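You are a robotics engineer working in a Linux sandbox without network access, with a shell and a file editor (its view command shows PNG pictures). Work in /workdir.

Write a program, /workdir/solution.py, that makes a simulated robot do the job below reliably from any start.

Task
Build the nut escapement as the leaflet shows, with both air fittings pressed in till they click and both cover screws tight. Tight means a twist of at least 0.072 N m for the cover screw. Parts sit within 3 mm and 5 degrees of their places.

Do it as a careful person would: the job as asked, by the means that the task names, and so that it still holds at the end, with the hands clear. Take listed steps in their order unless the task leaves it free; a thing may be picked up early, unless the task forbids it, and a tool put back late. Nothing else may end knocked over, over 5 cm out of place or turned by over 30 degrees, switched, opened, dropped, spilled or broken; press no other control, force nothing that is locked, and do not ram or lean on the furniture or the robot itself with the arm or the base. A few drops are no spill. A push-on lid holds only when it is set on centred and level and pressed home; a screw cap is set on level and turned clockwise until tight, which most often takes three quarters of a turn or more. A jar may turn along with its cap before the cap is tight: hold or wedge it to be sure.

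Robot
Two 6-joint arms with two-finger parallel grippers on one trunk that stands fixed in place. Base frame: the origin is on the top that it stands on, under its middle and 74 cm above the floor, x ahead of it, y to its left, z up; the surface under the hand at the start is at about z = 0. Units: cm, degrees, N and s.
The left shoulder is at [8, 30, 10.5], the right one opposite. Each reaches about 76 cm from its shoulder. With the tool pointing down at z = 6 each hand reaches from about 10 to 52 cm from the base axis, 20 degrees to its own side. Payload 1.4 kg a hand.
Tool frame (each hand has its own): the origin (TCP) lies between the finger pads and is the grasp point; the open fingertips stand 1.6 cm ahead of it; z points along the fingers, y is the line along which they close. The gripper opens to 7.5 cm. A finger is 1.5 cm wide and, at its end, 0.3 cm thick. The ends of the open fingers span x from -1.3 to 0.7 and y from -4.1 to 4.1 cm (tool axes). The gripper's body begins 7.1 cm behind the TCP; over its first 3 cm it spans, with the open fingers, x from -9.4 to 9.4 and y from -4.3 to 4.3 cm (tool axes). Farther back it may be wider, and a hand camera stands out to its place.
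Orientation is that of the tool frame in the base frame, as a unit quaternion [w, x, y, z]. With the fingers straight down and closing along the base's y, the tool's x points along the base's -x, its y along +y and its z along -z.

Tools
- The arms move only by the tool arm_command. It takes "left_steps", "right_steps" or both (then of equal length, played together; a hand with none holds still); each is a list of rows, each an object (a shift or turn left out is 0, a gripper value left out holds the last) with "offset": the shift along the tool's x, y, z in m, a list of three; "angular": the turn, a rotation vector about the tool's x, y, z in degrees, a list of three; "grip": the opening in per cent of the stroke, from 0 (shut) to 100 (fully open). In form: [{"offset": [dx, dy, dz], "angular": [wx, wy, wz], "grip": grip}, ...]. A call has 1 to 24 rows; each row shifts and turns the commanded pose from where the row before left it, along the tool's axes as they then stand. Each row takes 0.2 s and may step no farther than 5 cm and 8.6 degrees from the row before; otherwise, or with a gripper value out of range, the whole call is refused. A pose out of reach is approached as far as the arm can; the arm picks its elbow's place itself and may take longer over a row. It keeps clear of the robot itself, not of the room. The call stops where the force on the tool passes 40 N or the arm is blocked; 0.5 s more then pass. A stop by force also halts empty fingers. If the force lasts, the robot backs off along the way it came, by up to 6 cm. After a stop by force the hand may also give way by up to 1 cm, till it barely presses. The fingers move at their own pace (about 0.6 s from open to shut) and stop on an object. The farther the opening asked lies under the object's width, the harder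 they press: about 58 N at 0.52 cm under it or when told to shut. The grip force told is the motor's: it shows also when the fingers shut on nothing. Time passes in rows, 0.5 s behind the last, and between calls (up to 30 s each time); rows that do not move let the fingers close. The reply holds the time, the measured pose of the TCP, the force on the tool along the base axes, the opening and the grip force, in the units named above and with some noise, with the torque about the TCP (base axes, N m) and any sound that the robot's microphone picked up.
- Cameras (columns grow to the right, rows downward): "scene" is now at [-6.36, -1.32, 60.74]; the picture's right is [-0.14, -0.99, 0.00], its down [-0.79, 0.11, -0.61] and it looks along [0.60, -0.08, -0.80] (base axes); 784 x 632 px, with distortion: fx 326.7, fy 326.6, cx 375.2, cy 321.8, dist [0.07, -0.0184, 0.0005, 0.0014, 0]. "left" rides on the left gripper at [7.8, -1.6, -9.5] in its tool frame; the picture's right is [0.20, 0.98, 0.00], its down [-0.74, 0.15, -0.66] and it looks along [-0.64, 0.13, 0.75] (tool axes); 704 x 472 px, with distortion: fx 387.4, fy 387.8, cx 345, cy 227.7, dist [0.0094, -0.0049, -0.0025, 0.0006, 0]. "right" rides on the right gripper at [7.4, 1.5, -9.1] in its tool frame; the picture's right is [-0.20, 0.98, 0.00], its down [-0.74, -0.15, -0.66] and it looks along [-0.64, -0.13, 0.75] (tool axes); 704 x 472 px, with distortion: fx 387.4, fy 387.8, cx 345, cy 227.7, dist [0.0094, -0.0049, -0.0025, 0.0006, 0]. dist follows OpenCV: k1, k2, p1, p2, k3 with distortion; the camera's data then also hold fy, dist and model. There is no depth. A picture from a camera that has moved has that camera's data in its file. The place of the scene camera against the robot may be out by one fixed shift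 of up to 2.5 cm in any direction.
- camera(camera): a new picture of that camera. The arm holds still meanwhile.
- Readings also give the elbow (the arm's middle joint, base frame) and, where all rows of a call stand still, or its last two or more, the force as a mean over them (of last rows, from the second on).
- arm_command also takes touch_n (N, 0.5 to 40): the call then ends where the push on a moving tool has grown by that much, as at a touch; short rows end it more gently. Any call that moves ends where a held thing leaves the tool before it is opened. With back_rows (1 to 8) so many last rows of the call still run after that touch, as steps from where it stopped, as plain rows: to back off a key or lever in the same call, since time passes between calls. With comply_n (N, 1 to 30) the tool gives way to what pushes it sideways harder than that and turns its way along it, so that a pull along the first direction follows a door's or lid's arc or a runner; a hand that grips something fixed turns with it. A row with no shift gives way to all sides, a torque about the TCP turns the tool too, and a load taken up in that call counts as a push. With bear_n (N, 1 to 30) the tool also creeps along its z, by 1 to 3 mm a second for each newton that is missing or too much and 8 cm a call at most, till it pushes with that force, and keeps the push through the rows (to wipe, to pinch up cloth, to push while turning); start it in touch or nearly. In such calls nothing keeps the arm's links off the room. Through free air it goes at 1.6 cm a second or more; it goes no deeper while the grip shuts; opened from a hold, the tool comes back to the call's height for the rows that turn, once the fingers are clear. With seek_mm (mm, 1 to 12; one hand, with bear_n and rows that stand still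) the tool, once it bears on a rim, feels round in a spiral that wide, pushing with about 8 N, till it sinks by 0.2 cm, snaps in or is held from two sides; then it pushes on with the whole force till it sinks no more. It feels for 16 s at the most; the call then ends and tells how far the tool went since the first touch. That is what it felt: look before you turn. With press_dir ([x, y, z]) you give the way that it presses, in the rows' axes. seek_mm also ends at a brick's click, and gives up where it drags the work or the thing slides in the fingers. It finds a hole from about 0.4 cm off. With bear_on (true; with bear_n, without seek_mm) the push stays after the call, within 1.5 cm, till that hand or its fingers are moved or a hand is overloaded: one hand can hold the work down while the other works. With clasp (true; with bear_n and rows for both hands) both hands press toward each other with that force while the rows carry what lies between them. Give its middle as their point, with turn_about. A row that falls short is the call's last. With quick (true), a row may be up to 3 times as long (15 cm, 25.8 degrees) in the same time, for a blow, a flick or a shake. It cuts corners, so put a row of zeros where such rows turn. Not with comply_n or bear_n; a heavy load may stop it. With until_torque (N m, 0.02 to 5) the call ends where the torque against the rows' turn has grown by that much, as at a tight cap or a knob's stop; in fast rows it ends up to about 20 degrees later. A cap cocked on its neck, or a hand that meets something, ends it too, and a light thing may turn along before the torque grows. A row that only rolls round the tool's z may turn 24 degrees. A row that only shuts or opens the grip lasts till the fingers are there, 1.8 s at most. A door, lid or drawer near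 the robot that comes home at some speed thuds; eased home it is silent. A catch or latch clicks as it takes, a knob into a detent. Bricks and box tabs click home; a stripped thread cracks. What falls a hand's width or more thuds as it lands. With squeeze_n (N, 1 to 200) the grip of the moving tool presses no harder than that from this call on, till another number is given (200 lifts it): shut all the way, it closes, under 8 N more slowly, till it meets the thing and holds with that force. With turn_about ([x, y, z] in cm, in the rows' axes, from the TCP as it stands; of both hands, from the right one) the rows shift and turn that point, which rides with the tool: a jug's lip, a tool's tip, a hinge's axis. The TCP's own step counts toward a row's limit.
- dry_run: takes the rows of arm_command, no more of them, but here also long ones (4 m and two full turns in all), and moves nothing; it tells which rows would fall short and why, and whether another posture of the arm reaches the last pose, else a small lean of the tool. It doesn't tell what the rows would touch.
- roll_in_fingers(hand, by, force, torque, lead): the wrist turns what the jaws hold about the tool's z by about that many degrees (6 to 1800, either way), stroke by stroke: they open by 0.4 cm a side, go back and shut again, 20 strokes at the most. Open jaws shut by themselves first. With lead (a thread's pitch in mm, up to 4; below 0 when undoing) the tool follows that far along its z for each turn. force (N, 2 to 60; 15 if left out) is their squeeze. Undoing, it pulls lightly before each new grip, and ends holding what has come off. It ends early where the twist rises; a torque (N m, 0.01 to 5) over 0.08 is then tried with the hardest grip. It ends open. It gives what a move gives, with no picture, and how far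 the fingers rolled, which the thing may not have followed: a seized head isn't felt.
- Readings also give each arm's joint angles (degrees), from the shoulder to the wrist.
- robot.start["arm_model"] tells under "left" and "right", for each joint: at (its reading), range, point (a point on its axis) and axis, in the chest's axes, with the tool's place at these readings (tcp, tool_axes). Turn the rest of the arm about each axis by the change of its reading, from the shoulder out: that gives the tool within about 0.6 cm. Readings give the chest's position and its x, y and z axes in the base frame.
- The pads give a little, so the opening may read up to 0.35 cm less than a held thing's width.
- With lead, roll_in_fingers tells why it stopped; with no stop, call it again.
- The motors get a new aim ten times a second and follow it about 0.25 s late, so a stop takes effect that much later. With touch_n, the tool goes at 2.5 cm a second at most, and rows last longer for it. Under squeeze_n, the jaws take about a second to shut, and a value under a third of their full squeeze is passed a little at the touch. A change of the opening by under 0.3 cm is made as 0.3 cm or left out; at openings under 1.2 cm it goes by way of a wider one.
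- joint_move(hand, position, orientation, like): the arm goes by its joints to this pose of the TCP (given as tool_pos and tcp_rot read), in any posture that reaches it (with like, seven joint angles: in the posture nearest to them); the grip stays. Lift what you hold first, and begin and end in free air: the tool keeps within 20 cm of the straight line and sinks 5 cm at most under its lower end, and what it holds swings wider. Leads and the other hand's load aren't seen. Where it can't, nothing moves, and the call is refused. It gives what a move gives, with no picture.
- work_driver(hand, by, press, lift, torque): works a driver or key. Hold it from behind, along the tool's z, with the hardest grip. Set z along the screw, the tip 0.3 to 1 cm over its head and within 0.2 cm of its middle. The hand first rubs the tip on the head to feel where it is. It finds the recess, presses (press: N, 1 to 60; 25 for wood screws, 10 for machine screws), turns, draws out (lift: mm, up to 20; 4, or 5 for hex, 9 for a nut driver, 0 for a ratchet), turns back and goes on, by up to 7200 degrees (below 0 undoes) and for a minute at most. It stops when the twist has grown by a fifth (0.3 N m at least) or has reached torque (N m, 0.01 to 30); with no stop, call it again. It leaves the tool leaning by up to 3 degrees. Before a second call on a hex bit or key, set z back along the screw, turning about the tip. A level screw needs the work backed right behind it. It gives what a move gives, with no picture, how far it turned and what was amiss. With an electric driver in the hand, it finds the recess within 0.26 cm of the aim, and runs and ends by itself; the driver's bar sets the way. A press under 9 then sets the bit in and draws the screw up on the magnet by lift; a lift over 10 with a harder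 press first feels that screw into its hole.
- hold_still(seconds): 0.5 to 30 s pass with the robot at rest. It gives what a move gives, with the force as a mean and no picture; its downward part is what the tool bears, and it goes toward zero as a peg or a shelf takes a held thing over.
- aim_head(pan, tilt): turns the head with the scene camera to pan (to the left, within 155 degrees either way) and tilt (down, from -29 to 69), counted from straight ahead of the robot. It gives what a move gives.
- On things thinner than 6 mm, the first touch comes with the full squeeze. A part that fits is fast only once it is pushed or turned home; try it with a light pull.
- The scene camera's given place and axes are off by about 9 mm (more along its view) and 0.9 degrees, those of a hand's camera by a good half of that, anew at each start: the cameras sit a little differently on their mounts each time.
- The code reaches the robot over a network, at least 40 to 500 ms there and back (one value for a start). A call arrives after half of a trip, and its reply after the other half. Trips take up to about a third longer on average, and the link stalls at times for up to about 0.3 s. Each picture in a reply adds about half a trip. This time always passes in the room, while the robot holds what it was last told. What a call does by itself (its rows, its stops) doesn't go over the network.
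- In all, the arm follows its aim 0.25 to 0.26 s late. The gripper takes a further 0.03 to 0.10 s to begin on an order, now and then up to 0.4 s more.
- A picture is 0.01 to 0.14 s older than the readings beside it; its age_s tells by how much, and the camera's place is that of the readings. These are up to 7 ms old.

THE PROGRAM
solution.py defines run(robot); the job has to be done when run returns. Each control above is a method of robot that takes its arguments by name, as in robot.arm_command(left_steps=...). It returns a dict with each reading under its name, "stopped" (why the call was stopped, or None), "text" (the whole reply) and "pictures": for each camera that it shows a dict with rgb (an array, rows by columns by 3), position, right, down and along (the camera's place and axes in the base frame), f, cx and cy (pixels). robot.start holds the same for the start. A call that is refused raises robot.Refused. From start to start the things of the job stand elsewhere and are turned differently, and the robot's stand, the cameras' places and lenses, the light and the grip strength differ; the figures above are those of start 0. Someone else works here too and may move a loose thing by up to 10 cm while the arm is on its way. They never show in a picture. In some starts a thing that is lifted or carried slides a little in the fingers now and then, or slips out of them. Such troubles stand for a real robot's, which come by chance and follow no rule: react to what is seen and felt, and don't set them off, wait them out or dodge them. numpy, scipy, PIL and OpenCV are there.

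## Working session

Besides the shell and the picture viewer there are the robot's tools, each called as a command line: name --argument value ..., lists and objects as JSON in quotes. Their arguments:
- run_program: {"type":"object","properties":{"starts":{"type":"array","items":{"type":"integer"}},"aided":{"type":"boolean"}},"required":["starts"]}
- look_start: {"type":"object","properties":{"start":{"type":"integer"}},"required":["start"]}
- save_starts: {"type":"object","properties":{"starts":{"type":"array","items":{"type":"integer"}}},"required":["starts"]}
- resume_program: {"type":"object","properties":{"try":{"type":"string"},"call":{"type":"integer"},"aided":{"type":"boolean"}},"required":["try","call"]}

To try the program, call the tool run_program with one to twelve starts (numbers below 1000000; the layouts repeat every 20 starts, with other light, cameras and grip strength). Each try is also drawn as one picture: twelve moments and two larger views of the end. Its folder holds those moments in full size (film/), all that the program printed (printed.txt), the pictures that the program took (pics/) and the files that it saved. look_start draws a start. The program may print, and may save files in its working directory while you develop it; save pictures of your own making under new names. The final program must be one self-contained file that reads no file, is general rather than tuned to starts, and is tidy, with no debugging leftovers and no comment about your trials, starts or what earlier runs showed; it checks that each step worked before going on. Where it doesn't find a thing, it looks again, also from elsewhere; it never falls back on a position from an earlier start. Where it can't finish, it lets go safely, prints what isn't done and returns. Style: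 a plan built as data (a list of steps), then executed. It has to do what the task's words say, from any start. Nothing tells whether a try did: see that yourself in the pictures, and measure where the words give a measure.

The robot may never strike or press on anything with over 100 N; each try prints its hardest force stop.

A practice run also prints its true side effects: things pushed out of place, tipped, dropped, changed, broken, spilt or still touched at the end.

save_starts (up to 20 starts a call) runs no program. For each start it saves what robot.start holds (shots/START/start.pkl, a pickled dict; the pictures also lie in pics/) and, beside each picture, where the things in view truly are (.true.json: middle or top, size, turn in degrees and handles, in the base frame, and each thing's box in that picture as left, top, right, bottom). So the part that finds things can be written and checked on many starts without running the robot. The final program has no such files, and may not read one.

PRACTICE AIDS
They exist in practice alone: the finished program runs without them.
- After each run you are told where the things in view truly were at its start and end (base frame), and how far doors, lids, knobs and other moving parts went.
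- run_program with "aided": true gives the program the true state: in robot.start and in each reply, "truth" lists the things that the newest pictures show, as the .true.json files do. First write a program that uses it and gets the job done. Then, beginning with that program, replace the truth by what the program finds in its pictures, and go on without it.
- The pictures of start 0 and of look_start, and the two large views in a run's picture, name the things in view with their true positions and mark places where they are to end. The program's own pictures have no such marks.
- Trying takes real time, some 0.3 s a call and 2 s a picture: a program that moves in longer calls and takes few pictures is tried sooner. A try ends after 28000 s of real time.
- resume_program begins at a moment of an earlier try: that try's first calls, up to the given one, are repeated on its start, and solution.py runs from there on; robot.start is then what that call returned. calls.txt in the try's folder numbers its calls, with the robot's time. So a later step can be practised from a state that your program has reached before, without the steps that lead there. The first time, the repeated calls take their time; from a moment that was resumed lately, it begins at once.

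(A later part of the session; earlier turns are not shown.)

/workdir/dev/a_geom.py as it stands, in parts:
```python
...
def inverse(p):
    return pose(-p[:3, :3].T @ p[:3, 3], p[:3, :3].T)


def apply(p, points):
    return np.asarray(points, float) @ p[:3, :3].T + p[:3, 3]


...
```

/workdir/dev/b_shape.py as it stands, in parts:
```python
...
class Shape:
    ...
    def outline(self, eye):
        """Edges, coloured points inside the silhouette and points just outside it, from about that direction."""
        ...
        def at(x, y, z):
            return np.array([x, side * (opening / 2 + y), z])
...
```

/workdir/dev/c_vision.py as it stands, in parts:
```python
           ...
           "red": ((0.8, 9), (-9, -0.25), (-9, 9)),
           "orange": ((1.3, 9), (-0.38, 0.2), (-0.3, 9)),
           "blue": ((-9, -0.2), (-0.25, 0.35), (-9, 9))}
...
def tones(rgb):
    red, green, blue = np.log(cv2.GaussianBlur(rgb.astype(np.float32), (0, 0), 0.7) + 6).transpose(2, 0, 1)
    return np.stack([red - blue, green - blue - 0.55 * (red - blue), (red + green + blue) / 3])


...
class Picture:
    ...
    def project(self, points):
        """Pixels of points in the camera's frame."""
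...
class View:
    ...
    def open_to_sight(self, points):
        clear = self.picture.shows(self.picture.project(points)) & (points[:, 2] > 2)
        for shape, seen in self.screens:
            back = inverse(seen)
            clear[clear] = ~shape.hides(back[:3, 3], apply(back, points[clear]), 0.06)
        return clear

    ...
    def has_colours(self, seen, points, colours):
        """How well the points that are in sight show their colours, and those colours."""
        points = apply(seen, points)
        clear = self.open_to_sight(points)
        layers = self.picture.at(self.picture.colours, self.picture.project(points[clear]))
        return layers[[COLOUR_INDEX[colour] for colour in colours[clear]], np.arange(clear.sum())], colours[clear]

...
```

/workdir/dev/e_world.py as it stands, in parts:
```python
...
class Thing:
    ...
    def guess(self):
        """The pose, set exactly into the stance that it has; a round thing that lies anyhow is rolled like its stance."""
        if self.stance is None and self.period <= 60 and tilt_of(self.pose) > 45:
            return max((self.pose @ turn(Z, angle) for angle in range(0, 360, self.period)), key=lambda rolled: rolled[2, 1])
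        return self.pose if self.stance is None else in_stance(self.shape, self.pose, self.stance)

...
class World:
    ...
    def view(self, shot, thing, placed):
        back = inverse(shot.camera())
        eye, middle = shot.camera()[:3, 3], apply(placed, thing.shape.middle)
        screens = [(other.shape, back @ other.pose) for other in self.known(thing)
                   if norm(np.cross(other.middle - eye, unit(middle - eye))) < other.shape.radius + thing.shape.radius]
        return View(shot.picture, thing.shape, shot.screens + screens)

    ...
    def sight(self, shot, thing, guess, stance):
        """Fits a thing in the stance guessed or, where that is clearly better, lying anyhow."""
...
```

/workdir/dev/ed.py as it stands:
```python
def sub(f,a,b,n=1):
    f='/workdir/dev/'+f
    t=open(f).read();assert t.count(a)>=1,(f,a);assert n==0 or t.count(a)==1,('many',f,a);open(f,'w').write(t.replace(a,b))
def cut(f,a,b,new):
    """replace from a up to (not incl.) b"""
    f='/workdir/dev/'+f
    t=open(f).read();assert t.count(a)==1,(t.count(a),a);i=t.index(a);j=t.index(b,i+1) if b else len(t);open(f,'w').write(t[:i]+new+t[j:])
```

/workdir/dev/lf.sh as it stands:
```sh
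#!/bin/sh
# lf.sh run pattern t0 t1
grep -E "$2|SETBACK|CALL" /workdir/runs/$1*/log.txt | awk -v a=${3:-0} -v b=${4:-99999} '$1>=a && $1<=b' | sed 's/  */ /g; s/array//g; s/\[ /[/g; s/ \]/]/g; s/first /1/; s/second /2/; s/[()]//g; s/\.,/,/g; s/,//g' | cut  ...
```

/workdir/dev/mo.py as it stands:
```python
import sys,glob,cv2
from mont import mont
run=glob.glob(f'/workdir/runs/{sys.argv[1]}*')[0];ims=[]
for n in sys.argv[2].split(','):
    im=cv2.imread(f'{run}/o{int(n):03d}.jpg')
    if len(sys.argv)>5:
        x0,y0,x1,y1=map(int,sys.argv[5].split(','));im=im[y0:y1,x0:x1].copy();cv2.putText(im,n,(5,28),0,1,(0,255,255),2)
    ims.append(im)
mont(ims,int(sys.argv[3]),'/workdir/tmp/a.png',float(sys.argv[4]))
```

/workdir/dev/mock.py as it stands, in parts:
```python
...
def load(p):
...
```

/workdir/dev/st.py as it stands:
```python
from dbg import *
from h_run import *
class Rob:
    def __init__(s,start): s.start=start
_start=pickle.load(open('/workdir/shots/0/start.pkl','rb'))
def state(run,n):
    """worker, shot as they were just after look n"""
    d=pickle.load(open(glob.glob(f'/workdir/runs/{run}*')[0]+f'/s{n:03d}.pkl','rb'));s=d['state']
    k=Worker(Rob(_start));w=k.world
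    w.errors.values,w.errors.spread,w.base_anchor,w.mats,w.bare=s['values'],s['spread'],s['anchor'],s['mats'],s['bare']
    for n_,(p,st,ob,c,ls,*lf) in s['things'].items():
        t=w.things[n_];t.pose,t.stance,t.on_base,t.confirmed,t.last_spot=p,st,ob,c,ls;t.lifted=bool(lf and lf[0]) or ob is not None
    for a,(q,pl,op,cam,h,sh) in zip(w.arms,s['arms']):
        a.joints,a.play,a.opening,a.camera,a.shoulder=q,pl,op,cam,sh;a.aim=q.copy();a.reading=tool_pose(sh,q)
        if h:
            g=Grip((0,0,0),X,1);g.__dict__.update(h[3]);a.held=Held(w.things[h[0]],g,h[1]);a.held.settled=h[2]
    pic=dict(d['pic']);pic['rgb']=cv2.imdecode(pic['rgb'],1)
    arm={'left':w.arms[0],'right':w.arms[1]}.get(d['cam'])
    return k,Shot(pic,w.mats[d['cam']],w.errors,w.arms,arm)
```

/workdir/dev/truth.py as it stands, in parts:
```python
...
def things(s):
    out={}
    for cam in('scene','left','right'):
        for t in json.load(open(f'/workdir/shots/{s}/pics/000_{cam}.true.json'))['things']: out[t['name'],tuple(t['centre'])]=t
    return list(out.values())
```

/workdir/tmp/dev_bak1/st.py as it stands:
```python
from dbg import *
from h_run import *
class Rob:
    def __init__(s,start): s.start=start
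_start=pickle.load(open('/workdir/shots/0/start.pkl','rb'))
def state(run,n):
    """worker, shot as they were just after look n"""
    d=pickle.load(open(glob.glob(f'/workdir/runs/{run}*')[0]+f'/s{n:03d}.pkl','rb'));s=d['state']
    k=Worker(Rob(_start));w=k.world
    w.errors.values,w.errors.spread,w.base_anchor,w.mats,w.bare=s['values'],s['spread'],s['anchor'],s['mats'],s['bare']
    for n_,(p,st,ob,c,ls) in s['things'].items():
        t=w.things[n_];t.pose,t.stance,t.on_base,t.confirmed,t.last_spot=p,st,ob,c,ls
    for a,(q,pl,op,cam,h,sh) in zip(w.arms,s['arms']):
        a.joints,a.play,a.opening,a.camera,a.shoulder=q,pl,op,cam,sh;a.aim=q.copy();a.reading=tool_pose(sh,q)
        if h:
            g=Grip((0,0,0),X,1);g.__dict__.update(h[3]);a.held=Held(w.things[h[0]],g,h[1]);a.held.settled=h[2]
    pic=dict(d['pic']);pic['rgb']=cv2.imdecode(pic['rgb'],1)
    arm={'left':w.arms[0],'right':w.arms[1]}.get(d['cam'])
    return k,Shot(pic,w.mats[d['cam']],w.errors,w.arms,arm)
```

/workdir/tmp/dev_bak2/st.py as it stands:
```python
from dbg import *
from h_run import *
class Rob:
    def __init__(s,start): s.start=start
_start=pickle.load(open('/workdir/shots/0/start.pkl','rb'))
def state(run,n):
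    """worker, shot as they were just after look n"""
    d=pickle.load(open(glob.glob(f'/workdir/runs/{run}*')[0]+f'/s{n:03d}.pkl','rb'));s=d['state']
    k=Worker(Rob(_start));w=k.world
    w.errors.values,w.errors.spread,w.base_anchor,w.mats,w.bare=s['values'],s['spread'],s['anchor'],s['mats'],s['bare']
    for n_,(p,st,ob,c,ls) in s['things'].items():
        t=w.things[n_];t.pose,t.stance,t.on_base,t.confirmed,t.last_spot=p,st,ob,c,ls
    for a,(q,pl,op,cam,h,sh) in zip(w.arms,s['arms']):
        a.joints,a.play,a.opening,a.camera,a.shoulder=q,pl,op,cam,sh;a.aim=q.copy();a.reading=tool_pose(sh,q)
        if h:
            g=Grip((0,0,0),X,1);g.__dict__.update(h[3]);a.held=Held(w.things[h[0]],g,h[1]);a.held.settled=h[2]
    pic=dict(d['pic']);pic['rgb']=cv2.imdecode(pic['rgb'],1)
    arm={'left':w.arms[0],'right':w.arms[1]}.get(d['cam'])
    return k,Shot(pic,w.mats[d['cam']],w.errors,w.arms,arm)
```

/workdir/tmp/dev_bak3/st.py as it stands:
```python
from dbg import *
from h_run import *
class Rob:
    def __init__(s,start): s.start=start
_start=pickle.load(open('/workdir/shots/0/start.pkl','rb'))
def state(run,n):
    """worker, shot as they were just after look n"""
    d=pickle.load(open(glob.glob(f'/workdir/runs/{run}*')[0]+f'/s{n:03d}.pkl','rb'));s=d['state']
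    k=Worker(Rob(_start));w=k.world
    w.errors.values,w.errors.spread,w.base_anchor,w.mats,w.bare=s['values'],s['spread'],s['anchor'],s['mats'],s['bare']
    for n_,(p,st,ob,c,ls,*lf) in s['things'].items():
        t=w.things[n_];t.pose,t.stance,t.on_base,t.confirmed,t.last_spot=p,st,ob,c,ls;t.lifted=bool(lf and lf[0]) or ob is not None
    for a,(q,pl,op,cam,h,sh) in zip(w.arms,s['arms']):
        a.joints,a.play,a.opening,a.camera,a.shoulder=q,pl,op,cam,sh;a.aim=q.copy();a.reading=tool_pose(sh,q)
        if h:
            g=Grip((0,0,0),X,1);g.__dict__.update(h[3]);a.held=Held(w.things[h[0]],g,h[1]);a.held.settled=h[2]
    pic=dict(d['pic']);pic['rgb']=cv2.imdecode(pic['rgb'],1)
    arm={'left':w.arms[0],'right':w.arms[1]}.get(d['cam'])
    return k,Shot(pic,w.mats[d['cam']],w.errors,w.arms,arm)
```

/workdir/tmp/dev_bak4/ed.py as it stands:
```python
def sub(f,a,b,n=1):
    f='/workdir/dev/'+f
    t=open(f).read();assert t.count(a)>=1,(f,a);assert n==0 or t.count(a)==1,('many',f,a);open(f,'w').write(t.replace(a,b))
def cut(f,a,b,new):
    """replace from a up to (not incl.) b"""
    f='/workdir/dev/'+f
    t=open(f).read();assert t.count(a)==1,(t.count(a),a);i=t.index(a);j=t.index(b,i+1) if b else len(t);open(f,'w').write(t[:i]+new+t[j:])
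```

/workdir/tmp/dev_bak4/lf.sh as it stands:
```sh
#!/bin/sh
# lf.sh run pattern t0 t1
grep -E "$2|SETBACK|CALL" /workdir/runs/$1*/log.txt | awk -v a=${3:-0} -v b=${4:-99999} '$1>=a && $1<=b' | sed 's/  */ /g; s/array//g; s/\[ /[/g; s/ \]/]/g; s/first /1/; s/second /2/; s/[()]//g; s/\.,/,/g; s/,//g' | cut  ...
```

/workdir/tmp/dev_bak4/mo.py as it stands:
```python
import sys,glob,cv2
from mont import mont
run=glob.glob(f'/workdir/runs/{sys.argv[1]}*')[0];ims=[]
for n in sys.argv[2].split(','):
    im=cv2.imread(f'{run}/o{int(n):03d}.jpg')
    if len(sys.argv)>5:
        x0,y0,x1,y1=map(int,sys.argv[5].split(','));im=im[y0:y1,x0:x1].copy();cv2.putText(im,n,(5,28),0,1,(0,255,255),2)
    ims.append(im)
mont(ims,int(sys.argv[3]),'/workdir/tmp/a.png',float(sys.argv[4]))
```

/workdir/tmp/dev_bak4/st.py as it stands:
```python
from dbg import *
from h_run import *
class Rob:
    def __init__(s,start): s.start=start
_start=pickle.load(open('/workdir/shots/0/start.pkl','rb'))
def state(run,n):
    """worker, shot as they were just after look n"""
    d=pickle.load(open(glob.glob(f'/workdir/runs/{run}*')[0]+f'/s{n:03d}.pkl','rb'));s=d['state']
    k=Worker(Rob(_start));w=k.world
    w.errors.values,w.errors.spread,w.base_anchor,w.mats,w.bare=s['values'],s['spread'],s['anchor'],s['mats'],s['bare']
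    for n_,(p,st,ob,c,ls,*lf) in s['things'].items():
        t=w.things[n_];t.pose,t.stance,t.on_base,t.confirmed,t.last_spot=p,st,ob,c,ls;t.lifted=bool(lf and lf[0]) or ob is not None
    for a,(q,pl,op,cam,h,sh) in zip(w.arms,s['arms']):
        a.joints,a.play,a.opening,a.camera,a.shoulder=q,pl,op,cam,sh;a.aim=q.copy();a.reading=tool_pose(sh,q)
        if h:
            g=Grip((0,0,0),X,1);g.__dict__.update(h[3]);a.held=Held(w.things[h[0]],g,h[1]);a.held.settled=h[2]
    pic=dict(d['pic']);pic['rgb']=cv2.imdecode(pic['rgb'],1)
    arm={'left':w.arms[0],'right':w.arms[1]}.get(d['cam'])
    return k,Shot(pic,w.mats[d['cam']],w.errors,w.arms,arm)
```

```bash
cd /workdir/dev; cat b_shape.py | sed -n 150,296p; cat > t67.py <<'E'
from st import *
import sys
for run,n in (('029_start70',115),('029_start70',118),('029_start73',124),('029_start73',127),('029_start70',114)):
    k,sh=state(run,n);w=k.world;th=w.things['sensor']
    s=w.sight(sh,th,th.guess(),th.stance)
    o=s.view.shape.outline(inverse(s.match.seen)[:3,3]);inner,cols=s.view.has_colours(s.match.seen,*o[1:3])
    print(run,n,'sup %.2f in %.2f out %.2f pal %.2f vis %.2f'%(s.match.support,s.inner,s.outer,s.palest,s.match.in_sight),s.good,{c:(round(inner[cols==c].mean(),2),int((cols==c).sum())) for c in set(cols)})
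    pts=sh.picture.project(apply(s.match.seen,o[1]));t=sh.picture.at(tones(sh.picture.rgb),pts)-sh.picture.mat[:,None]
    for c in set(o[2]): print('  ',c,np.percentile(t[:,o[2]==c],[10,50,90],axis=1).T.round(2).tolist())
E
python3 t67.py; python3 mo.py 029_start70 114,115 2 0.5
```

```text
            shell = points + 2 * margin * normals
            beside = ~self.hides(eye, eye + 3 * (shell - eye), margin)
            edges = self.edges(eye)
            self.outlines[key] = (edges[::1 + len(edges) // 160], points[front], colours[front],
                                  shell[beside], colours[beside])
        return self.outlines[key]


def span(half):
    return -half, half


def strip_shape(width, height, rows, colour):
    """The plate, a rail or the cover: pin holes at the ends and screw holes in the middle."""
    shape = Shape(0.3).box(span(5.99), span(width / 2 - 0.007), (0, height), colour)
    shape.holes(itertools.product(span(4.5), rows), 0.35, (0, height))
    return shape.holes(itertools.product([0], rows), 0.29, (0, height))


def cover_shape():
    shape = strip_shape(4.8, 0.77, span(1.65), "amber")
    return shape.rod((2.6, 0, 0.77), (2.6, 0, 1.75), 0.94, "dark").circle((2.6, 0, 1.75), 0.64)


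def guide_shape():
    return Shape(0.2).box(span(0.993), span(2.99), (0, 1.78), "red").holes([(0, -2), (0, 2)], 0.35, (0, 1.78))


def shuttle_shape():
    shape, side, high, floor, tail = Shape(0.2), 1.195, 2.78, 0.76, 0.95
    for xs, ys, top in ((span(side), (-3.3, -2.2), high), (span(side), (-0.39, 1.1), high), ((0.7, side), (-3.3, 1.1), high),
                        (span(side), (-3.3, 1.1), floor), (span(side), span(3.3), floor), (span(side), (1.0, 3.3), tail)):
        shape.box(xs, ys, (0, top), "light", weight=0)
    rim = [(-side, -3.3, 0), (side, -3.3, 0), (side, 1.1, tail), (-side, 1.1, tail),
           (-side, -0.39, floor), (0.7, -0.39, floor), (0.7, -2.2, floor), (-side, -2.2, floor)]
    for x, y, z in rim:
        shape.line((x, y, z), (x, y, high), 0.7)
    shape.loop([(x, y, high) for x, y, _ in rim]).loop(rim[4:], 0.5)
    shape.loop([(-side, 1.1, tail), (side, 1.1, tail), (side, 3.3, tail), (-side, 3.3, tail)])
    shape.loop([(-side, -3.3, 0), (side, -3.3, 0), (side, 3.3, 0), (-side, 3.3, 0)], 0.7)
    for x in span(side):
        shape.line((x, 3.3, 0), (x, 3.3, tail))
    return shape.holes([(0, 2.3)], 0.38, (0, tail))


def cylinder_shape():
    shape = Shape(0.2).box(span(1.49), span(2.195), (0, 2.78), "grey").holes([(0, -1.3), (0, 1.3)], 0.35, (0, 2.78))
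    shape.rod((0, -2.2, 1.62), (0, -3.85, 1.62), 0.4, "grey", ends=(0.5, 0))
    shape.rod((0, -4.43, 0.3), (0, -4.43, 1.1), 0.28, "grey", ends=(0, 0))
    return shape.box(span(0.59), (-5.02, -3.85), (1.1, 2.2), "dark", foot=1.0)


def fitting_shape():
    shape = Shape(0.15).rod((0, 0, 0.04), (0, 0, 0.77), 0.29, "chrome", ends=(1, 0)).hexagon(0.63, 0.77, 2.28, "chrome")
    return shape.rod((0, 0, 2.28), (0, 0, 2.68), 0.632, "blue").circle((0, 0, 2.68), 0.303)


def sensor_shape():
    shape = Shape(0.2).rod((0, 0, 0.1), (0, 0, 3.27), 0.6, "chrome", ends=(1, 0)).hexagon(0.925, 1.69, 2.07, "chrome")
    return shape.rod((0, 0, 3.27), (0, 0, 5.03), 0.68, "orange")


def screw_shape():
    shape = Shape(0.15).rod((0, 0, 0.05), (0, 0, 3.5), 0.245, "chrome", ends=(2.5, 0))
    return shape.rod((0, 0, 3.5), (0, 0, 3.8), 0.44, "chrome", ends=(2.0, 1.0)).circle((0, 0, 3.89), 0.355)


def base_shape():
    shape = Shape(0.45).box(span(9.73), span(7.745), (0, 1.8), "dark", foot=0.2)
    shape.spacing = 0.2
    shape.box((3.53, 5.47), (-6.29, -5.33), (1.8, 2.58), "grey", foot=0.3)
    pins = [(x, y, 4.18) for x in (-7.25, 1.75) for y in (-4.9, -1.6)]
    for x, y, top in pins + [(6.8, -4.45, 3.05), (6.8, -0.45, 3.05), (4.5, 3.45, 2.87), (4.5, 6.05, 2.87)]:
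        shape.rod((x, y, 1.8), (x, y, top), 0.29, "grey", ends=(0.3, 1))
    return shape.holes([(-2.75, -4.9), (-2.75, -1.6)], 0.3, [1.8])


def rest_shape(length):
    shape = Shape(0.4).box(span(3.4), span(length / 2), (0, 0.4), "brown", weight=0.7)
    for xs in ((-3.5, -2.7), (2.7, 3.5)):
        shape.box(xs, span(length / 2), (0.4, 1.2), "brown", foot=0.3)
    return shape


def stand_shape():
    shape = Shape(0.3).box(span(7.0), span(1.99), (0, 2.38), "grey", foot=0.3)
    return shape.holes([(-5, 0), (0, 0)], 0.35, [2.38]).holes([(5, 0)], 0.65, [2.38])


def holder_shape():
    return Shape(0.3).box(span(4.5), span(1.99), (0, 2.58), "grey", foot=0.3)


def driver_shape():
    shape = Shape(0.4).rod((-10.1, 0, 1.55), (-8.9, 0, 1.55), 1.4, "brass", ends=(0.5, 0.5))
    shape.rod((-8.9, 0, 1.55), (-3.3, 0, 1.55), 1.55, "dark", ends=(0, 0))
    shape.rod((-3.3, 0, 1.55), (-0.2, 0, 1.55), 1.3, "brass", ends=(0.5, 0.3))
    return shape.rod((-0.2, 0, 1.55), (10.0, 0, 1.55), 0.33, "grey", ends=(0, 0))


def leaflet_shape():
    face = [(-21.0, -9.1, 0.1), (21.0, -9.1, 0.1), (21.0, 5.5, 26.4), (-21.0, 5.5, 26.4)]
    return Shape(1.0).loop(face).block(face + [(x, 9.6, 0.1) for x in span(21.0)], "light")


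@functools.lru_cache(maxsize=None)
def fingers_shape(opening):
    """Both fingers in the tool frame."""
    shape = Shape(0.25)
    for side in (1, -1):
        def at(x, y, z):
            return np.array([x, side * (opening / 2 + y), z])
        tip, far_tip, outer_tip = at(0.71, -0.03, 1.27), at(-0.45, -0.03, 1.29), at(0.71, 0.24, 1.27)
        root, kink, knee = at(1.05, 0.22, -5.58), at(0.81, 0.66, -1.5), at(0.87, 2.08, -5.08)
        flank, shoulder = at(-2.28, 0.01, -0.78), at(-4.78, 0.19, -3.58)
        shape.line(tip, root, 0.4).line(tip, far_tip, 1.5).line(tip, outer_tip, 2.0).line(far_tip, flank)
        shape.line(flank, shoulder).line(outer_tip, kink).line(kink, knee)
        waist = tip + 0.4 * (root - tip)
        shape.block([tip, far_tip, outer_tip, flank, kink, waist], "dark")
        shape.block([flank, kink, waist, knee, root, shoulder], "dark")
    return shape


@functools.lru_cache(maxsize=None)
def jaws_shape(opening):
    """The fingers up to the gripper's body, a little on the large side."""
    shape = Shape()
    for side in (1, -1):
        tip = [(0.72, -0.03, 1.45), (-0.46, -0.03, 1.45), (0.72, 0.28, 1.45), (-0.46, 0.28, 1.45)]
        waist = [(0.88, 0.0, -1.5), (0.85, 0.7, -1.5), (-2.95, 0.0, -1.5), (-2.95, 0.7, -1.5)]
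        root = [(1.1, 0.1, -6.6), (1.0, 2.15, -5.0), (1.0, 2.15, -6.6), (-6.2, 0.1, -4.9), (-6.0, 1.9, -5.0),
                (-9.4, 0.1, -6.4), (-9.4, 1.5, -6.6)]
        for corners in (tip + waist, waist + root):
            shape.block([(x, side * (opening / 2 + y), z) for x, y, z in corners], "dark")
    return shape


@functools.lru_cache(maxsize=None)
def hand_shape(opening):
    """The whole gripper with its camera."""
    shape = Shape().add(jaws_shape(opening), np.eye(4))
    shape.box((-9.4, 1.0), span(4.6), (-10.0, -6.6), "dark", weight=0)
    shape.box((-8.0, -0.8), span(3.6), (-19.0, -10.0), "dark", weight=0)
    camera = [(9.7, -8.1), (11.3, -9.9), (8.0, -13.5), (5.9, -11.0), (0.0, -14.0), (0.0, -16.0)]
    for corners in (camera[:4], camera[2:]):
        shape.block([(x, y, z) for x, z in corners for y in span(4.0)], "dark")
    return shape
029_start70 115 sup 0.80 in 0.53 out 0.97 pal 0.16 vis 1.00 False {np.str_('chrome'): (np.float32(0.8), 66), np.str_('orange'): (np.float32(0.15), 53)}
   chrome [[0.16, 0.37, 0.59], [-0.08, -0.02, -0.0], [-0.69, -0.36, -0.01]]
   orange [[1.07, 2.0, 2.33], [-0.25, -0.11, -0.03], [-0.87, -0.59, -0.1]]
029_start70 118 sup 0.81 in 0.56 out 0.97 pal 0.16 vis 1.00 False {np.str_('chrome'): (np.float32(0.87), 70), np.str_('orange'): (np.float32(0.15), 57)}
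   chrome [[0.17, 0.34, 0.53], [-0.05, -0.03, -0.01], [-0.78, -0.37, -0.22]]
   orange [[1.17, 1.84, 2.32], [-0.25, -0.14, -0.04], [-0.95, -0.59, -0.17]]
029_start73 124 sup 0.87 in 0.54 out 0.99 pal 0.13 vis 1.00 False {np.str_('chrome'): (np.float32(0.82), 67), np.str_('orange'): (np.float32(0.12), 53)}
   chrome [[0.16, 0.33, 0.59], [-0.07, -0.03, -0.02], [-0.8, -0.43, -0.09]]
   orange [[1.06, 1.95, 2.12], [-0.24, -0.13, -0.1], [-0.68, -0.51, 0.02]]
029_start73 127 sup 0.86 in 0.51 out 0.99 pal 0.07 vis 1.00 False {np.str_('chrome'): (np.float32(0.86), 61), np.str_('orange'): (np.float32(0.06), 53)}
   chrome [[0.17, 0.31, 0.59], [-0.06, -0.03, -0.01], [-0.81, -0.46, -0.11]]
   orange [[0.94, 1.92, 2.12], [-0.26, -0.15, -0.1], [-0.73, -0.57, -0.14]]
029_start70 114 sup 0.82 in 0.57 out 0.99 pal 0.24 vis 1.00 True {np.str_('chrome'): (np.float32(0.77), 66), np.str_('orange'): (np.float32(0.23), 53)}
   chrome [[0.18, 0.4, 1.0], [-0.18, -0.03, -0.01], [-0.77, -0.43, 0.05]]
   orange [[1.07, 1.86, 2.25], [-0.25, -0.16, -0.02], [-0.75, -0.39, -0.06]]
```

View /workdir/tmp/a.png

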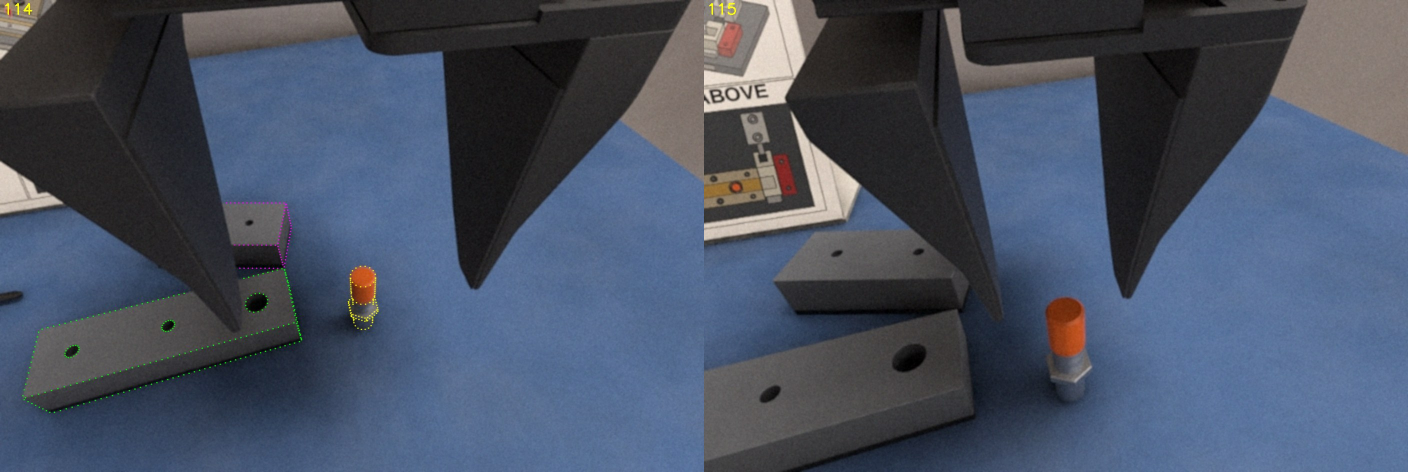

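```bash
cd /workdir/dev; cat > t68.py <<'E'
from st import *
import sys,collections,os
out=[]
for d in sorted(glob.glob('/workdir/runs/027*')+glob.glob('/workdir/runs/029*'))[int(sys.argv[1])::2]:
    run=os.path.basename(d);N=len(glob.glob(d+'/s[0-9]*.pkl'))
    S=[None]+[pickle.load(open(d+f'/s{n:03d}.pkl','rb')) for n in range(1,N+1)]
    for n in range(5,N):
        if S[n]['cam']=='scene': continue
        a,b=S[n]['state']['things'],S[n+1]['state']['things']
        names=[k for k in a if b[k][0] is not None and b[k][3] and b[k][2] is None and (a[k][0] is None or not np.allclose(a[k][0],b[k][0])) and 'screw' not in k]
        names+=[k for k in a if b[k][0] is None and a[k][0] is not None and a[k][3] and a[k][2] is None and 'screw' not in k and k not in('base','leaflet')]
        if not names: continue
        k,sh=state(run,n);w=k.world;T=tones(sh.picture.rgb)
        for name in names:
            th=w.things[name]
            if b[name][0] is not None: th.pose,th.stance=b[name][0],b[name][1]
            s=w.sight(sh,th,th.guess(),th.stance)
            o=s.view.shape.outline(inverse(s.match.seen)[:3,3]);P=apply(s.match.seen,o[1]);cl=s.view.open_to_sight(P)
            t=sh.picture.at(T,sh.picture.project(P))-sh.picture.mat[:,None]
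            out.append((run,n,name,s.match.support,s.inner,s.outer,s.palest,s.match.in_sight,s.near,s.good,s.clear,b[name][0] is not None,s.stance is None,{c:t[:,cl&(o[2]==c)] for c in set(o[2])}))
pickle.dump(out,open(f'/workdir/tmp/col{sys.argv[1]}.pkl','wb'))
E
python3 t68.py 0 & python3 t68.py 1; wait; cat > t69.py <<'E'
import pickle,numpy as np,collections
np.set_printoptions(precision=2,suppress=True)
R=sum((pickle.load(open(f'/workdir/tmp/col{i}.pkl','rb')) for i in (0,1)),[])
by=collections.defaultdict(list);q=collections.defaultdict(list)
for r in R:
    if r[3]<.7 or not r[8]: continue
    k=r[2].replace('first ','').replace('second ','');q[k].append(r[3:8])
    for c,t in r[-1].items():
        if t.shape[1]>8: by[k,str(c)].append(np.median(t,axis=1))
for k,v in sorted(by.items()): print(k,len(v),*np.percentile(v,[0,3,50,97,100],axis=0).T)
for k,v in sorted(q.items()): print(k,len(v),'sup,in,pal',*np.percentile(v,[0,3,10,50],axis=0).T[[0,1,3]])
E
python3 t69.py
```

```text
('cover', 'amber') 72 [0.72 0.97 1.25 1.48 1.55] [-0.04  0.02  0.07  0.1   0.11] [-0.46 -0.45 -0.29 -0.16 -0.1 ]
('cover', 'dark') 68 [0.51 0.52 0.71 1.01 1.12] [-0.04 -0.04 -0.02  0.01  0.02] [-1.65 -1.45 -1.04 -0.77 -0.7 ]
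('cover rest', 'brown') 64 [1.   1.05 1.24 1.32 1.32] [-0.07 -0.06 -0.05 -0.04 -0.03] [-0.77 -0.74 -0.16  0.04  0.05]
('cylinder', 'dark') 63 [0.06 0.07 0.21 0.41 0.46] [-0.05 -0.04 -0.02 -0.02 -0.01] [-1.66 -1.34 -0.79 -0.5  -0.42]
('cylinder', 'grey') 65 [0.26 0.3  0.5  0.57 0.59] [-0.03 -0.03 -0.02 -0.01 -0.01] [-0.63 -0.43 -0.06  0.29  0.47]
('driver', 'brass') 54 [1.11 1.13 1.39 1.51 1.54] [0.14 0.14 0.22 0.26 0.28] [-0.44 -0.34  0.06  0.4   0.52]
('driver', 'dark') 49 [0.57 0.61 0.65 0.7  0.71] [-0.02 -0.02 -0.01 -0.01 -0.01] [-1.15 -1.09 -0.69 -0.21 -0.2 ]
('driver', 'grey') 50 [0.11 0.15 0.49 0.58 0.6 ] [-0.03 -0.02 -0.01 -0.01 -0.01] [-0.9  -0.77 -0.19  0.45  0.57]
('fitting', 'blue') 281 [-1.01 -0.86 -0.52 -0.18  0.01] [-0.06 -0.03  0.03  0.11  0.15] [-1.42 -1.14 -0.58 -0.08  0.2 ]
('fitting', 'chrome') 284 [0.16 0.28 0.39 0.52 0.61] [-0.06 -0.03 -0.02 -0.01 -0.01] [-0.8  -0.51 -0.12  0.33  0.59]
('guide', 'red') 68 [1.23 1.29 1.55 1.81 1.93] [-0.74 -0.72 -0.62 -0.47 -0.44] [-1.09 -1.03 -0.64 -0.19 -0.06]
('holder', 'grey') 210 [0.39 0.43 0.5  0.52 0.54] [-0.02 -0.02 -0.01 -0.01 -0.  ] [-0.9  -0.73 -0.35  0.24  0.41]
('plate', 'brass') 80 [1.44 1.54 1.7  1.76 1.77] [0.15 0.18 0.24 0.26 0.26] [-0.82 -0.73 -0.25  0.23  0.35]
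('plate rest', 'brown') 66 [0.93 0.96 1.15 1.32 1.32] [-0.07 -0.06 -0.05 -0.04 -0.04] [-0.93 -0.81 -0.25 -0.01  0.01]
('rail', 'grey') 211 [0.43 0.55 0.58 0.63 0.64] [-0.03 -0.03 -0.02 -0.    0.  ] [-0.39 -0.34  0.06  0.49  0.78]
('sensor', 'chrome') 203 [0.16 0.21 0.38 0.53 1.3 ] [-0.12 -0.03 -0.03 -0.02 -0.02] [-0.74 -0.65 -0.34  0.04  0.29]
('sensor', 'orange') 203 [1.24 1.48 1.9  2.14 2.19] [-0.22 -0.2  -0.14 -0.06 -0.01] [-0.71 -0.66 -0.36 -0.03  0.1 ]
('shuttle', 'light') 87 [0.42 0.48 0.59 0.66 0.68] [-0.02 -0.01 -0.    0.01  0.01] [-0.45 -0.36  0.02  0.48  0.53]
('stand', 'grey') 184 [0.41 0.44 0.51 0.52 0.53] [-0.02 -0.02 -0.01 -0.01 -0.  ] [-0.74 -0.61 -0.02  0.32  0.39]
cover 72 sup,in,pal [0.74 0.77 0.82 0.88] [0.25 0.59 0.65 0.77] [0.21 0.25 0.41 0.62]
cover rest 64 sup,in,pal [0.72 0.74 0.82 0.87] [0.66 0.74 0.81 0.91] [0.66 0.74 0.81 0.91]
cylinder 65 sup,in,pal [0.79 0.85 0.87 0.9 ] [0.73 0.76 0.83 0.92] [0.22 0.34 0.37 0.53]
driver 55 sup,in,pal [0.7  0.7  0.7  0.75] [0.62 0.68 0.72 0.84] [0.31 0.37 0.51 0.7 ]
fitting 284 sup,in,pal [0.7  0.72 0.74 0.81] [0.64 0.76 0.81 0.88] [0.33 0.47 0.6  0.78]
guide 68 sup,in,pal [0.88 0.9  0.92 0.94] [0.79 0.84 0.88 0.94] [0.79 0.84 0.88 0.94]
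holder 210 sup,in,pal [0.82 0.87 0.89 0.92] [0.82 0.88 0.91 0.95] [0.82 0.88 0.91 0.95]
plate 80 sup,in,pal [0.88 0.91 0.92 0.94] [0.82 0.86 0.86 0.91] [0.82 0.86 0.86 0.91]
plate rest 66 sup,in,pal [0.7  0.75 0.77 0.86] [0.53 0.71 0.78 0.95] [0.53 0.71 0.78 0.95]
rail 211 sup,in,pal [0.72 0.83 0.88 0.93] [0.58 0.73 0.79 0.9 ] [0.58 0.73 0.79 0.9 ]
sensor 203 sup,in,pal [0.74 0.79 0.8  0.85] [0.28 0.47 0.51 0.59] [0.04 0.07 0.11 0.28]
shuttle 87 sup,in,pal [0.8  0.86 0.89 0.92] [0.73 0.76 0.79 0.87] [0.73 0.76 0.79 0.87]
stand 184 sup,in,pal [0.87 0.89 0.91 0.94] [0.84 0.91 0.92 0.94] [0.84 0.91 0.92 0.94]
```

```bash
cd /workdir/dev; python3 - <<'E'
from ed import *
sub('c_vision.py','"orange": ((1.3, 9), (-0.38, 0.2), (-0.3, 9))','"orange": ((1.35, 9), (-0.38, 0.06), (-1.0, 9))')
E
sh lf.sh 029_start48 "held|SITS|ENTER|RECOVER|LET_GO|closed|plan|height|SET_DOWN" 95 300 150 | head -n 42; echo;  sh lf.sh 029_start56 "seen plate \[|held|SITS|ENTER|RECOVER|LET_GO|closed|plan|SET_DOWN|better" 120 340 170 | head -n 40
```

```text
 96.5 #13 closed True 4.77 4.8
 96.5 #13 ENTER
 102.0 #14 held plate [-0.03 0.01 -0.06 0.12 0.25 0.09] sup 0.91 n 161 open 4.77 true err [-0.14 0.06 0.14] tilt 0.4/1
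 110.3 #15 held plate [-0.02 0.01 -0.07 0.12 0.36 0.11] sup 0.92 n 161 open 4.77 true err [-0.03 0.08 0.18] tilt 0.1/0
 117.6 #16 held plate [-0.02 0.01 -0.07 0.1 0.42 0.1] sup 0.92 n 161 open 4.77 true err [0.03 -0.04 0.02] tilt 0.9/1
 119.8 #16 height 2.32 off [0.08 0.1 2.32 0.01 -0.35 0.14] lag [-0.09 0.8 -0.17 2.28 -0.6 -0.49] F [-0.6 1.4 -0.7]
 124.1 #16 height 2.44 off [0.16 0.02 2.44 0.09 -0.49 -0.28] lag [0.31 1.09 -1.27 2.32 -0.49 0.34] F [-4.6 5.3 -3.9]
 129.6 #16 height 2.39 off [0.05 -0.04 2.39 0.05 -0.2 -0.09] lag [0.38 1.09 -1.44 1.01 -0.42 0.59] F [-2.9 3. -1.9]
 137.5 #16 height 2.37 off [-0.08 0.11 2.37 0.06 -0.29 0.02] lag [-0.07 0.89 -1.28 2.27 -0.36 -0.55] F [-1. 2.9 -2.5]
 138.6 #17 held plate [-0.02 0.01 -0.07 0.09 0.27 0.11] sup 0.91 n 161 open 4.77 true err [-0. 0.07 0.05] tilt 1.2/1
 142.3 #18 held plate [-0.02 0.01 -0.07 0.07 0.31 0.09] sup 0.92 n 161 open 4.77 true err [-0.01 -0.03 0.03] tilt 0.7/1
 146.8 #18 height 2.32 off [0.02 0.04 2.32 0.48 -0.15 -0.2] lag [0.32 0.78 -1.35 2.39 -0.31 0.35] F [-2.5 2.5 -2.7]
 151.1 #18 height 2.36 off [0.09 -0.08 2.36 0.08 -0.44 -0.1] lag [0.31 0.76 -1.44 2.32 -1.62 0.63] F [-3.7 3.3 -3.9]
 158.7 #18 height 2.46 off [-0.17 0.02 2.46 -0.06 -0.17 -0.15] lag [-0.06 1. -1.13 0.71 -1.65 0.55] F [-3.2 3.6 -1.9]
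 165.3 #18 height 2.37 off [0.1 0.02 2.37 -0.2 0.28 0.3] lag [0.27 1.49 -0.28 1.13 -0.38 -0.4] F [-1.9 0.9 1.1]
 166.4 #19 held plate [-0.03 0.01 -0.07 0.12 0.6 0.11] sup 0.92 n 161 open 4.77 true err [0. 0.06 0.12] tilt 0.3/0
 174.8 #20 held plate [-0.02 0.01 -0.07 0.06 0.5 0.1] sup 0.92 n 161 open 4.77 true err [0.07 0.01 -0.05] tilt 0.9/1
 178.2 #20 height 2.48 off [-0.23 0.03 2.48 -0.23 -0.39 0.08] lag [-0.04 1.29 -1.41 2.31 -0.35 -0.42] F [-3.5 4.2 -1.9]
 184.6 #20 height 2.49 off [0.12 -0.08 2.49 -0.09 0.39 0.21] lag [0.39 1.69 -0.53 1.36 -0.15 -0.43] F [-2.5 0.6 0.5]
 195.6 #20 height 2.44 off [-0.12 0.14 2.44 0.11 -0.51 -0.23] lag [-0.16 1.34 -1.25 2.32 -0.09 0.46] F [-2.8 5.1 -2.5]
 199.9 #20 height 2.46 off [0.13 0.11 2.46 -0.07 0.38 0.] lag [0.3 1.86 -0.55 1.36 -0.38 0.4] F [-0.4 -1.3 1.6]
 201.2 #21 held plate [-0.02 0.01 -0.07 0.07 0.49 0.13] sup 0.92 n 161 open 4.77 true err [0.05 0.07 0.14] tilt 0.7/1
 202.5 #22 held plate [-0.02 0.01 -0.07 0.04 0.45 0.11] sup 0.92 n 161 open 4.77 true err [-0.04 0.06 -0.14] tilt 0.9/1
 209.7 #23 held plate [-0.02 0.01 -0.07 0.04 0.44 0.11] sup 0.92 n 161 open 4.77 true err [0.04 0.04 0.16] tilt 0.8/1
 213.1 #23 height 2.34 off [0.09 -0.06 2.34 0.44 -0.53 0.06] lag [0.17 0.98 -1.75 2.17 -1.71 -0.66] F [-4.8 4.3 -3.3]
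 214.2 #23 SETBACK the plate doesn't go in
 214.2 #23 RECOVER
 215.8 #23 CALL arm_command stopped in row 4 left hand: the held thing left the tool; the commanded pose is now the measured one | []
 215.8 #23 SETBACK the plate slipped out of the fingers
 215.8 #23 RECOVER
 227.8 #26 plan plate 'left' [0.  0.  0.4] 'tilt 10' [-49 15 101 55 10 37.] True None
 236.2 #27 closed True 4.77 4.8
 236.2 #27 ENTER
 238.7 #28 held plate [0.06 0.01 0.1 -0.25 0.52 -0.22] sup 0.93 n 172 open 4.77 true err [0.08 0.15 -0.05] tilt 0.8/1
 244.5 #29 held plate [0.06 0.01 0.09 -0.27 0.55 -0.17] sup 0.93 n 172 open 4.77 true err [0.07 -0.03 0.17] tilt 0.4/0
 251.4 #29 height 2.34 off [0.12 0.01 2.34 0.43 -0.18 -0.07] lag [0.25 1.03 -0.3 0.89 -0.53 0.36] F [-0.3 0.7 -0.4]
 255.7 #29 height 2.13 off [-0.01 0.03 2.13 1.04 -0.37 -0.01] lag [0.19 0.38 -1.75 0.8 0.47 -0.49] F [-4.1 3.3 -5.3]
 257.2 #29 height 1.45 off [-0.05 -0.11 1.45 0.06 -0.02 0.06] lag [-0.46 -2.4 0.4 -1.41 -0.77 -0.58] F [4.5 -3. -2.2]
 258.5 #29 height 0.91 off [-0.06 -0.09 0.91 -0.18 0.04 0.07] lag [-0.35 0.19 0.33 -1.39 -0.61 -0.47] F [1.3 0.8 -1.2]
 259.9 #29 height 0.31 off [-0.1 -0.04 0.31 -0.14 0.29 -0.11] lag [-0.35 0.31 0.04 -1.08 0.45 0.4] F [-0.2 0.2 -2.]
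 261.0 #29 height 0.06 off [-0.07 -0.08 0.06 -0.37 0.23 0.07] lag [-0.31 0.41 -0.12 -0.86 -0.61 -0.43] F [0.7 1. -2.]
 261.0 #29 LET_GO

 121.9 #15 seen plate [27.78 48.96 1.56] yaw 121 tilt 0 sup 0.92 in 0.87 out 0.99 vis 0.98 
 121.9 #15 plan plate 'left' [0.  0.  0.4] 'tilt 10' [44 9 118 51 -6 -75.] True None
 127.6 #16 seen plate [27.93 49.1 1.53] yaw 120 tilt 1 sup 0.95 in 0.93 out 0.99 vis 0.87 
 133.5 #16 closed True 4.78 4.8
 133.5 #16 ENTER
 144.4 #16 CALL arm_command stopped in row 10 left hand: the held thing left the tool; the commanded pose is now the measured one | []
 144.4 #16 SETBACK the plate slipped out of the fingers
 144.4 #16 RECOVER
 149.4 #17 SITS plate False
 178.9 #20 seen plate [27.49 2.99 3.62] yaw 96 tilt 38 sup 0.93 in 0.88 out 0.97 vis 0.72 loose
 194.0 #21 seen plate [27.47 3.15 3.69] yaw 96 tilt 39 sup 0.94 in 0.90 out 0.98 vis 1.00 loose
 194.0 #21 plan plate 'left' [4.  0.  0.4] 'tilt 43' [-31 34 87 78 43 54.] True None
 199.2 #22 seen plate [27.68 3.17 3.86] yaw 97 tilt 38 sup 0.94 in 0.87 out 0.98 vis 0.99 loose
 210.8 #22 SETBACK the fingers missed the plate
 210.8 #22 RECOVER
 217.8 #23 SITS plate False
 219.5 #24 seen plate [28.47 3.22 3.71] yaw 121 tilt 40 sup 0.95 in 0.91 out 0.97 vis 1.00 loose
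 219.5 #25 seen plate [28.46 3.23 3.75] yaw 122 tilt 40 sup 0.95 in 0.91 out 0.97 vis 1.00 loose
 219.5 #25 plan plate 'left' [4.  0.  0.4] 'tilt 44' [-27 20 108 54 48 26.] True None
 228.3 #26 seen plate [28.65 3.28 3.82] yaw 121 tilt 39 sup 0.95 in 0.86 out 0.98 vis 0.98 loose
 239.6 #26 SETBACK the fingers missed the plate
 239.6 #26 RECOVER
 247.2 #27 seen plate [28.5 3.23 3.71] yaw 123 tilt 40 sup 0.95 in 0.91 out 0.97 vis 1.00 loose
 247.2 #27 plan plate 'left' [4.  0.  0.4] 'tilt 48' [-25 11 120 37 52 18.] True None
 252.6 #28 seen plate [28.71 3.23 3.84] yaw 122 tilt 40 sup 0.94 in 0.82 out 0.98 vis 1.00 loose
 263.9 #28 closed True 4.78 4.8
 263.9 #28 ENTER
 270.3 #29 held plate [0. -0. -0. 0. 0. 0.] sup 0.94 n 179 open 4.78 true err [0.12 0.17 0.1] tilt 11.7/12
 275.0 #30 held plate [0.13 0. 0.18 -0.13 10.8 0.11] sup 0.96 n 159 open 4.78 true err [-0.08 0.11 -0.3] tilt 10.2/6
 275.0 #30 SETBACK the plate can't be seated as it is held
 275.0 #30 RECOVER
 278.6 #30 CALL arm_command stopped in row 2 left hand: the held thing left the tool; the commanded pose is now the measured one | []
 278.6 #30 SETBACK the plate slipped out of the fingers
 278.6 #30 RECOVER
 284.4 #31 SITS plate True [-0.07 -0.02 0.01 0.11 -0.18 0.06] sup 0.95
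 288.8 #32 plan 1rail 'left' [0.  0.  0.5] 'tilt 0' [-28 -7 133 53 4 62.] True None
 305.2 #33 closed True 1.46 1.5
 305.2 #33 ENTER
 311.3 #34 held 1rail [0.05 0.01 -0.1 0.15 0.16 0.26] sup 0.92 n 119 open 1.46 true err [0.12 0.09 -0.09] tilt 0.6/1
 320.0 #35 held 1rail [0.05 0.01 -0.09 0.02 0.13 0.23] sup 0.94 n 119 open 1.46 true err [0.22 0.05 0.08] tilt 0.6/0
```

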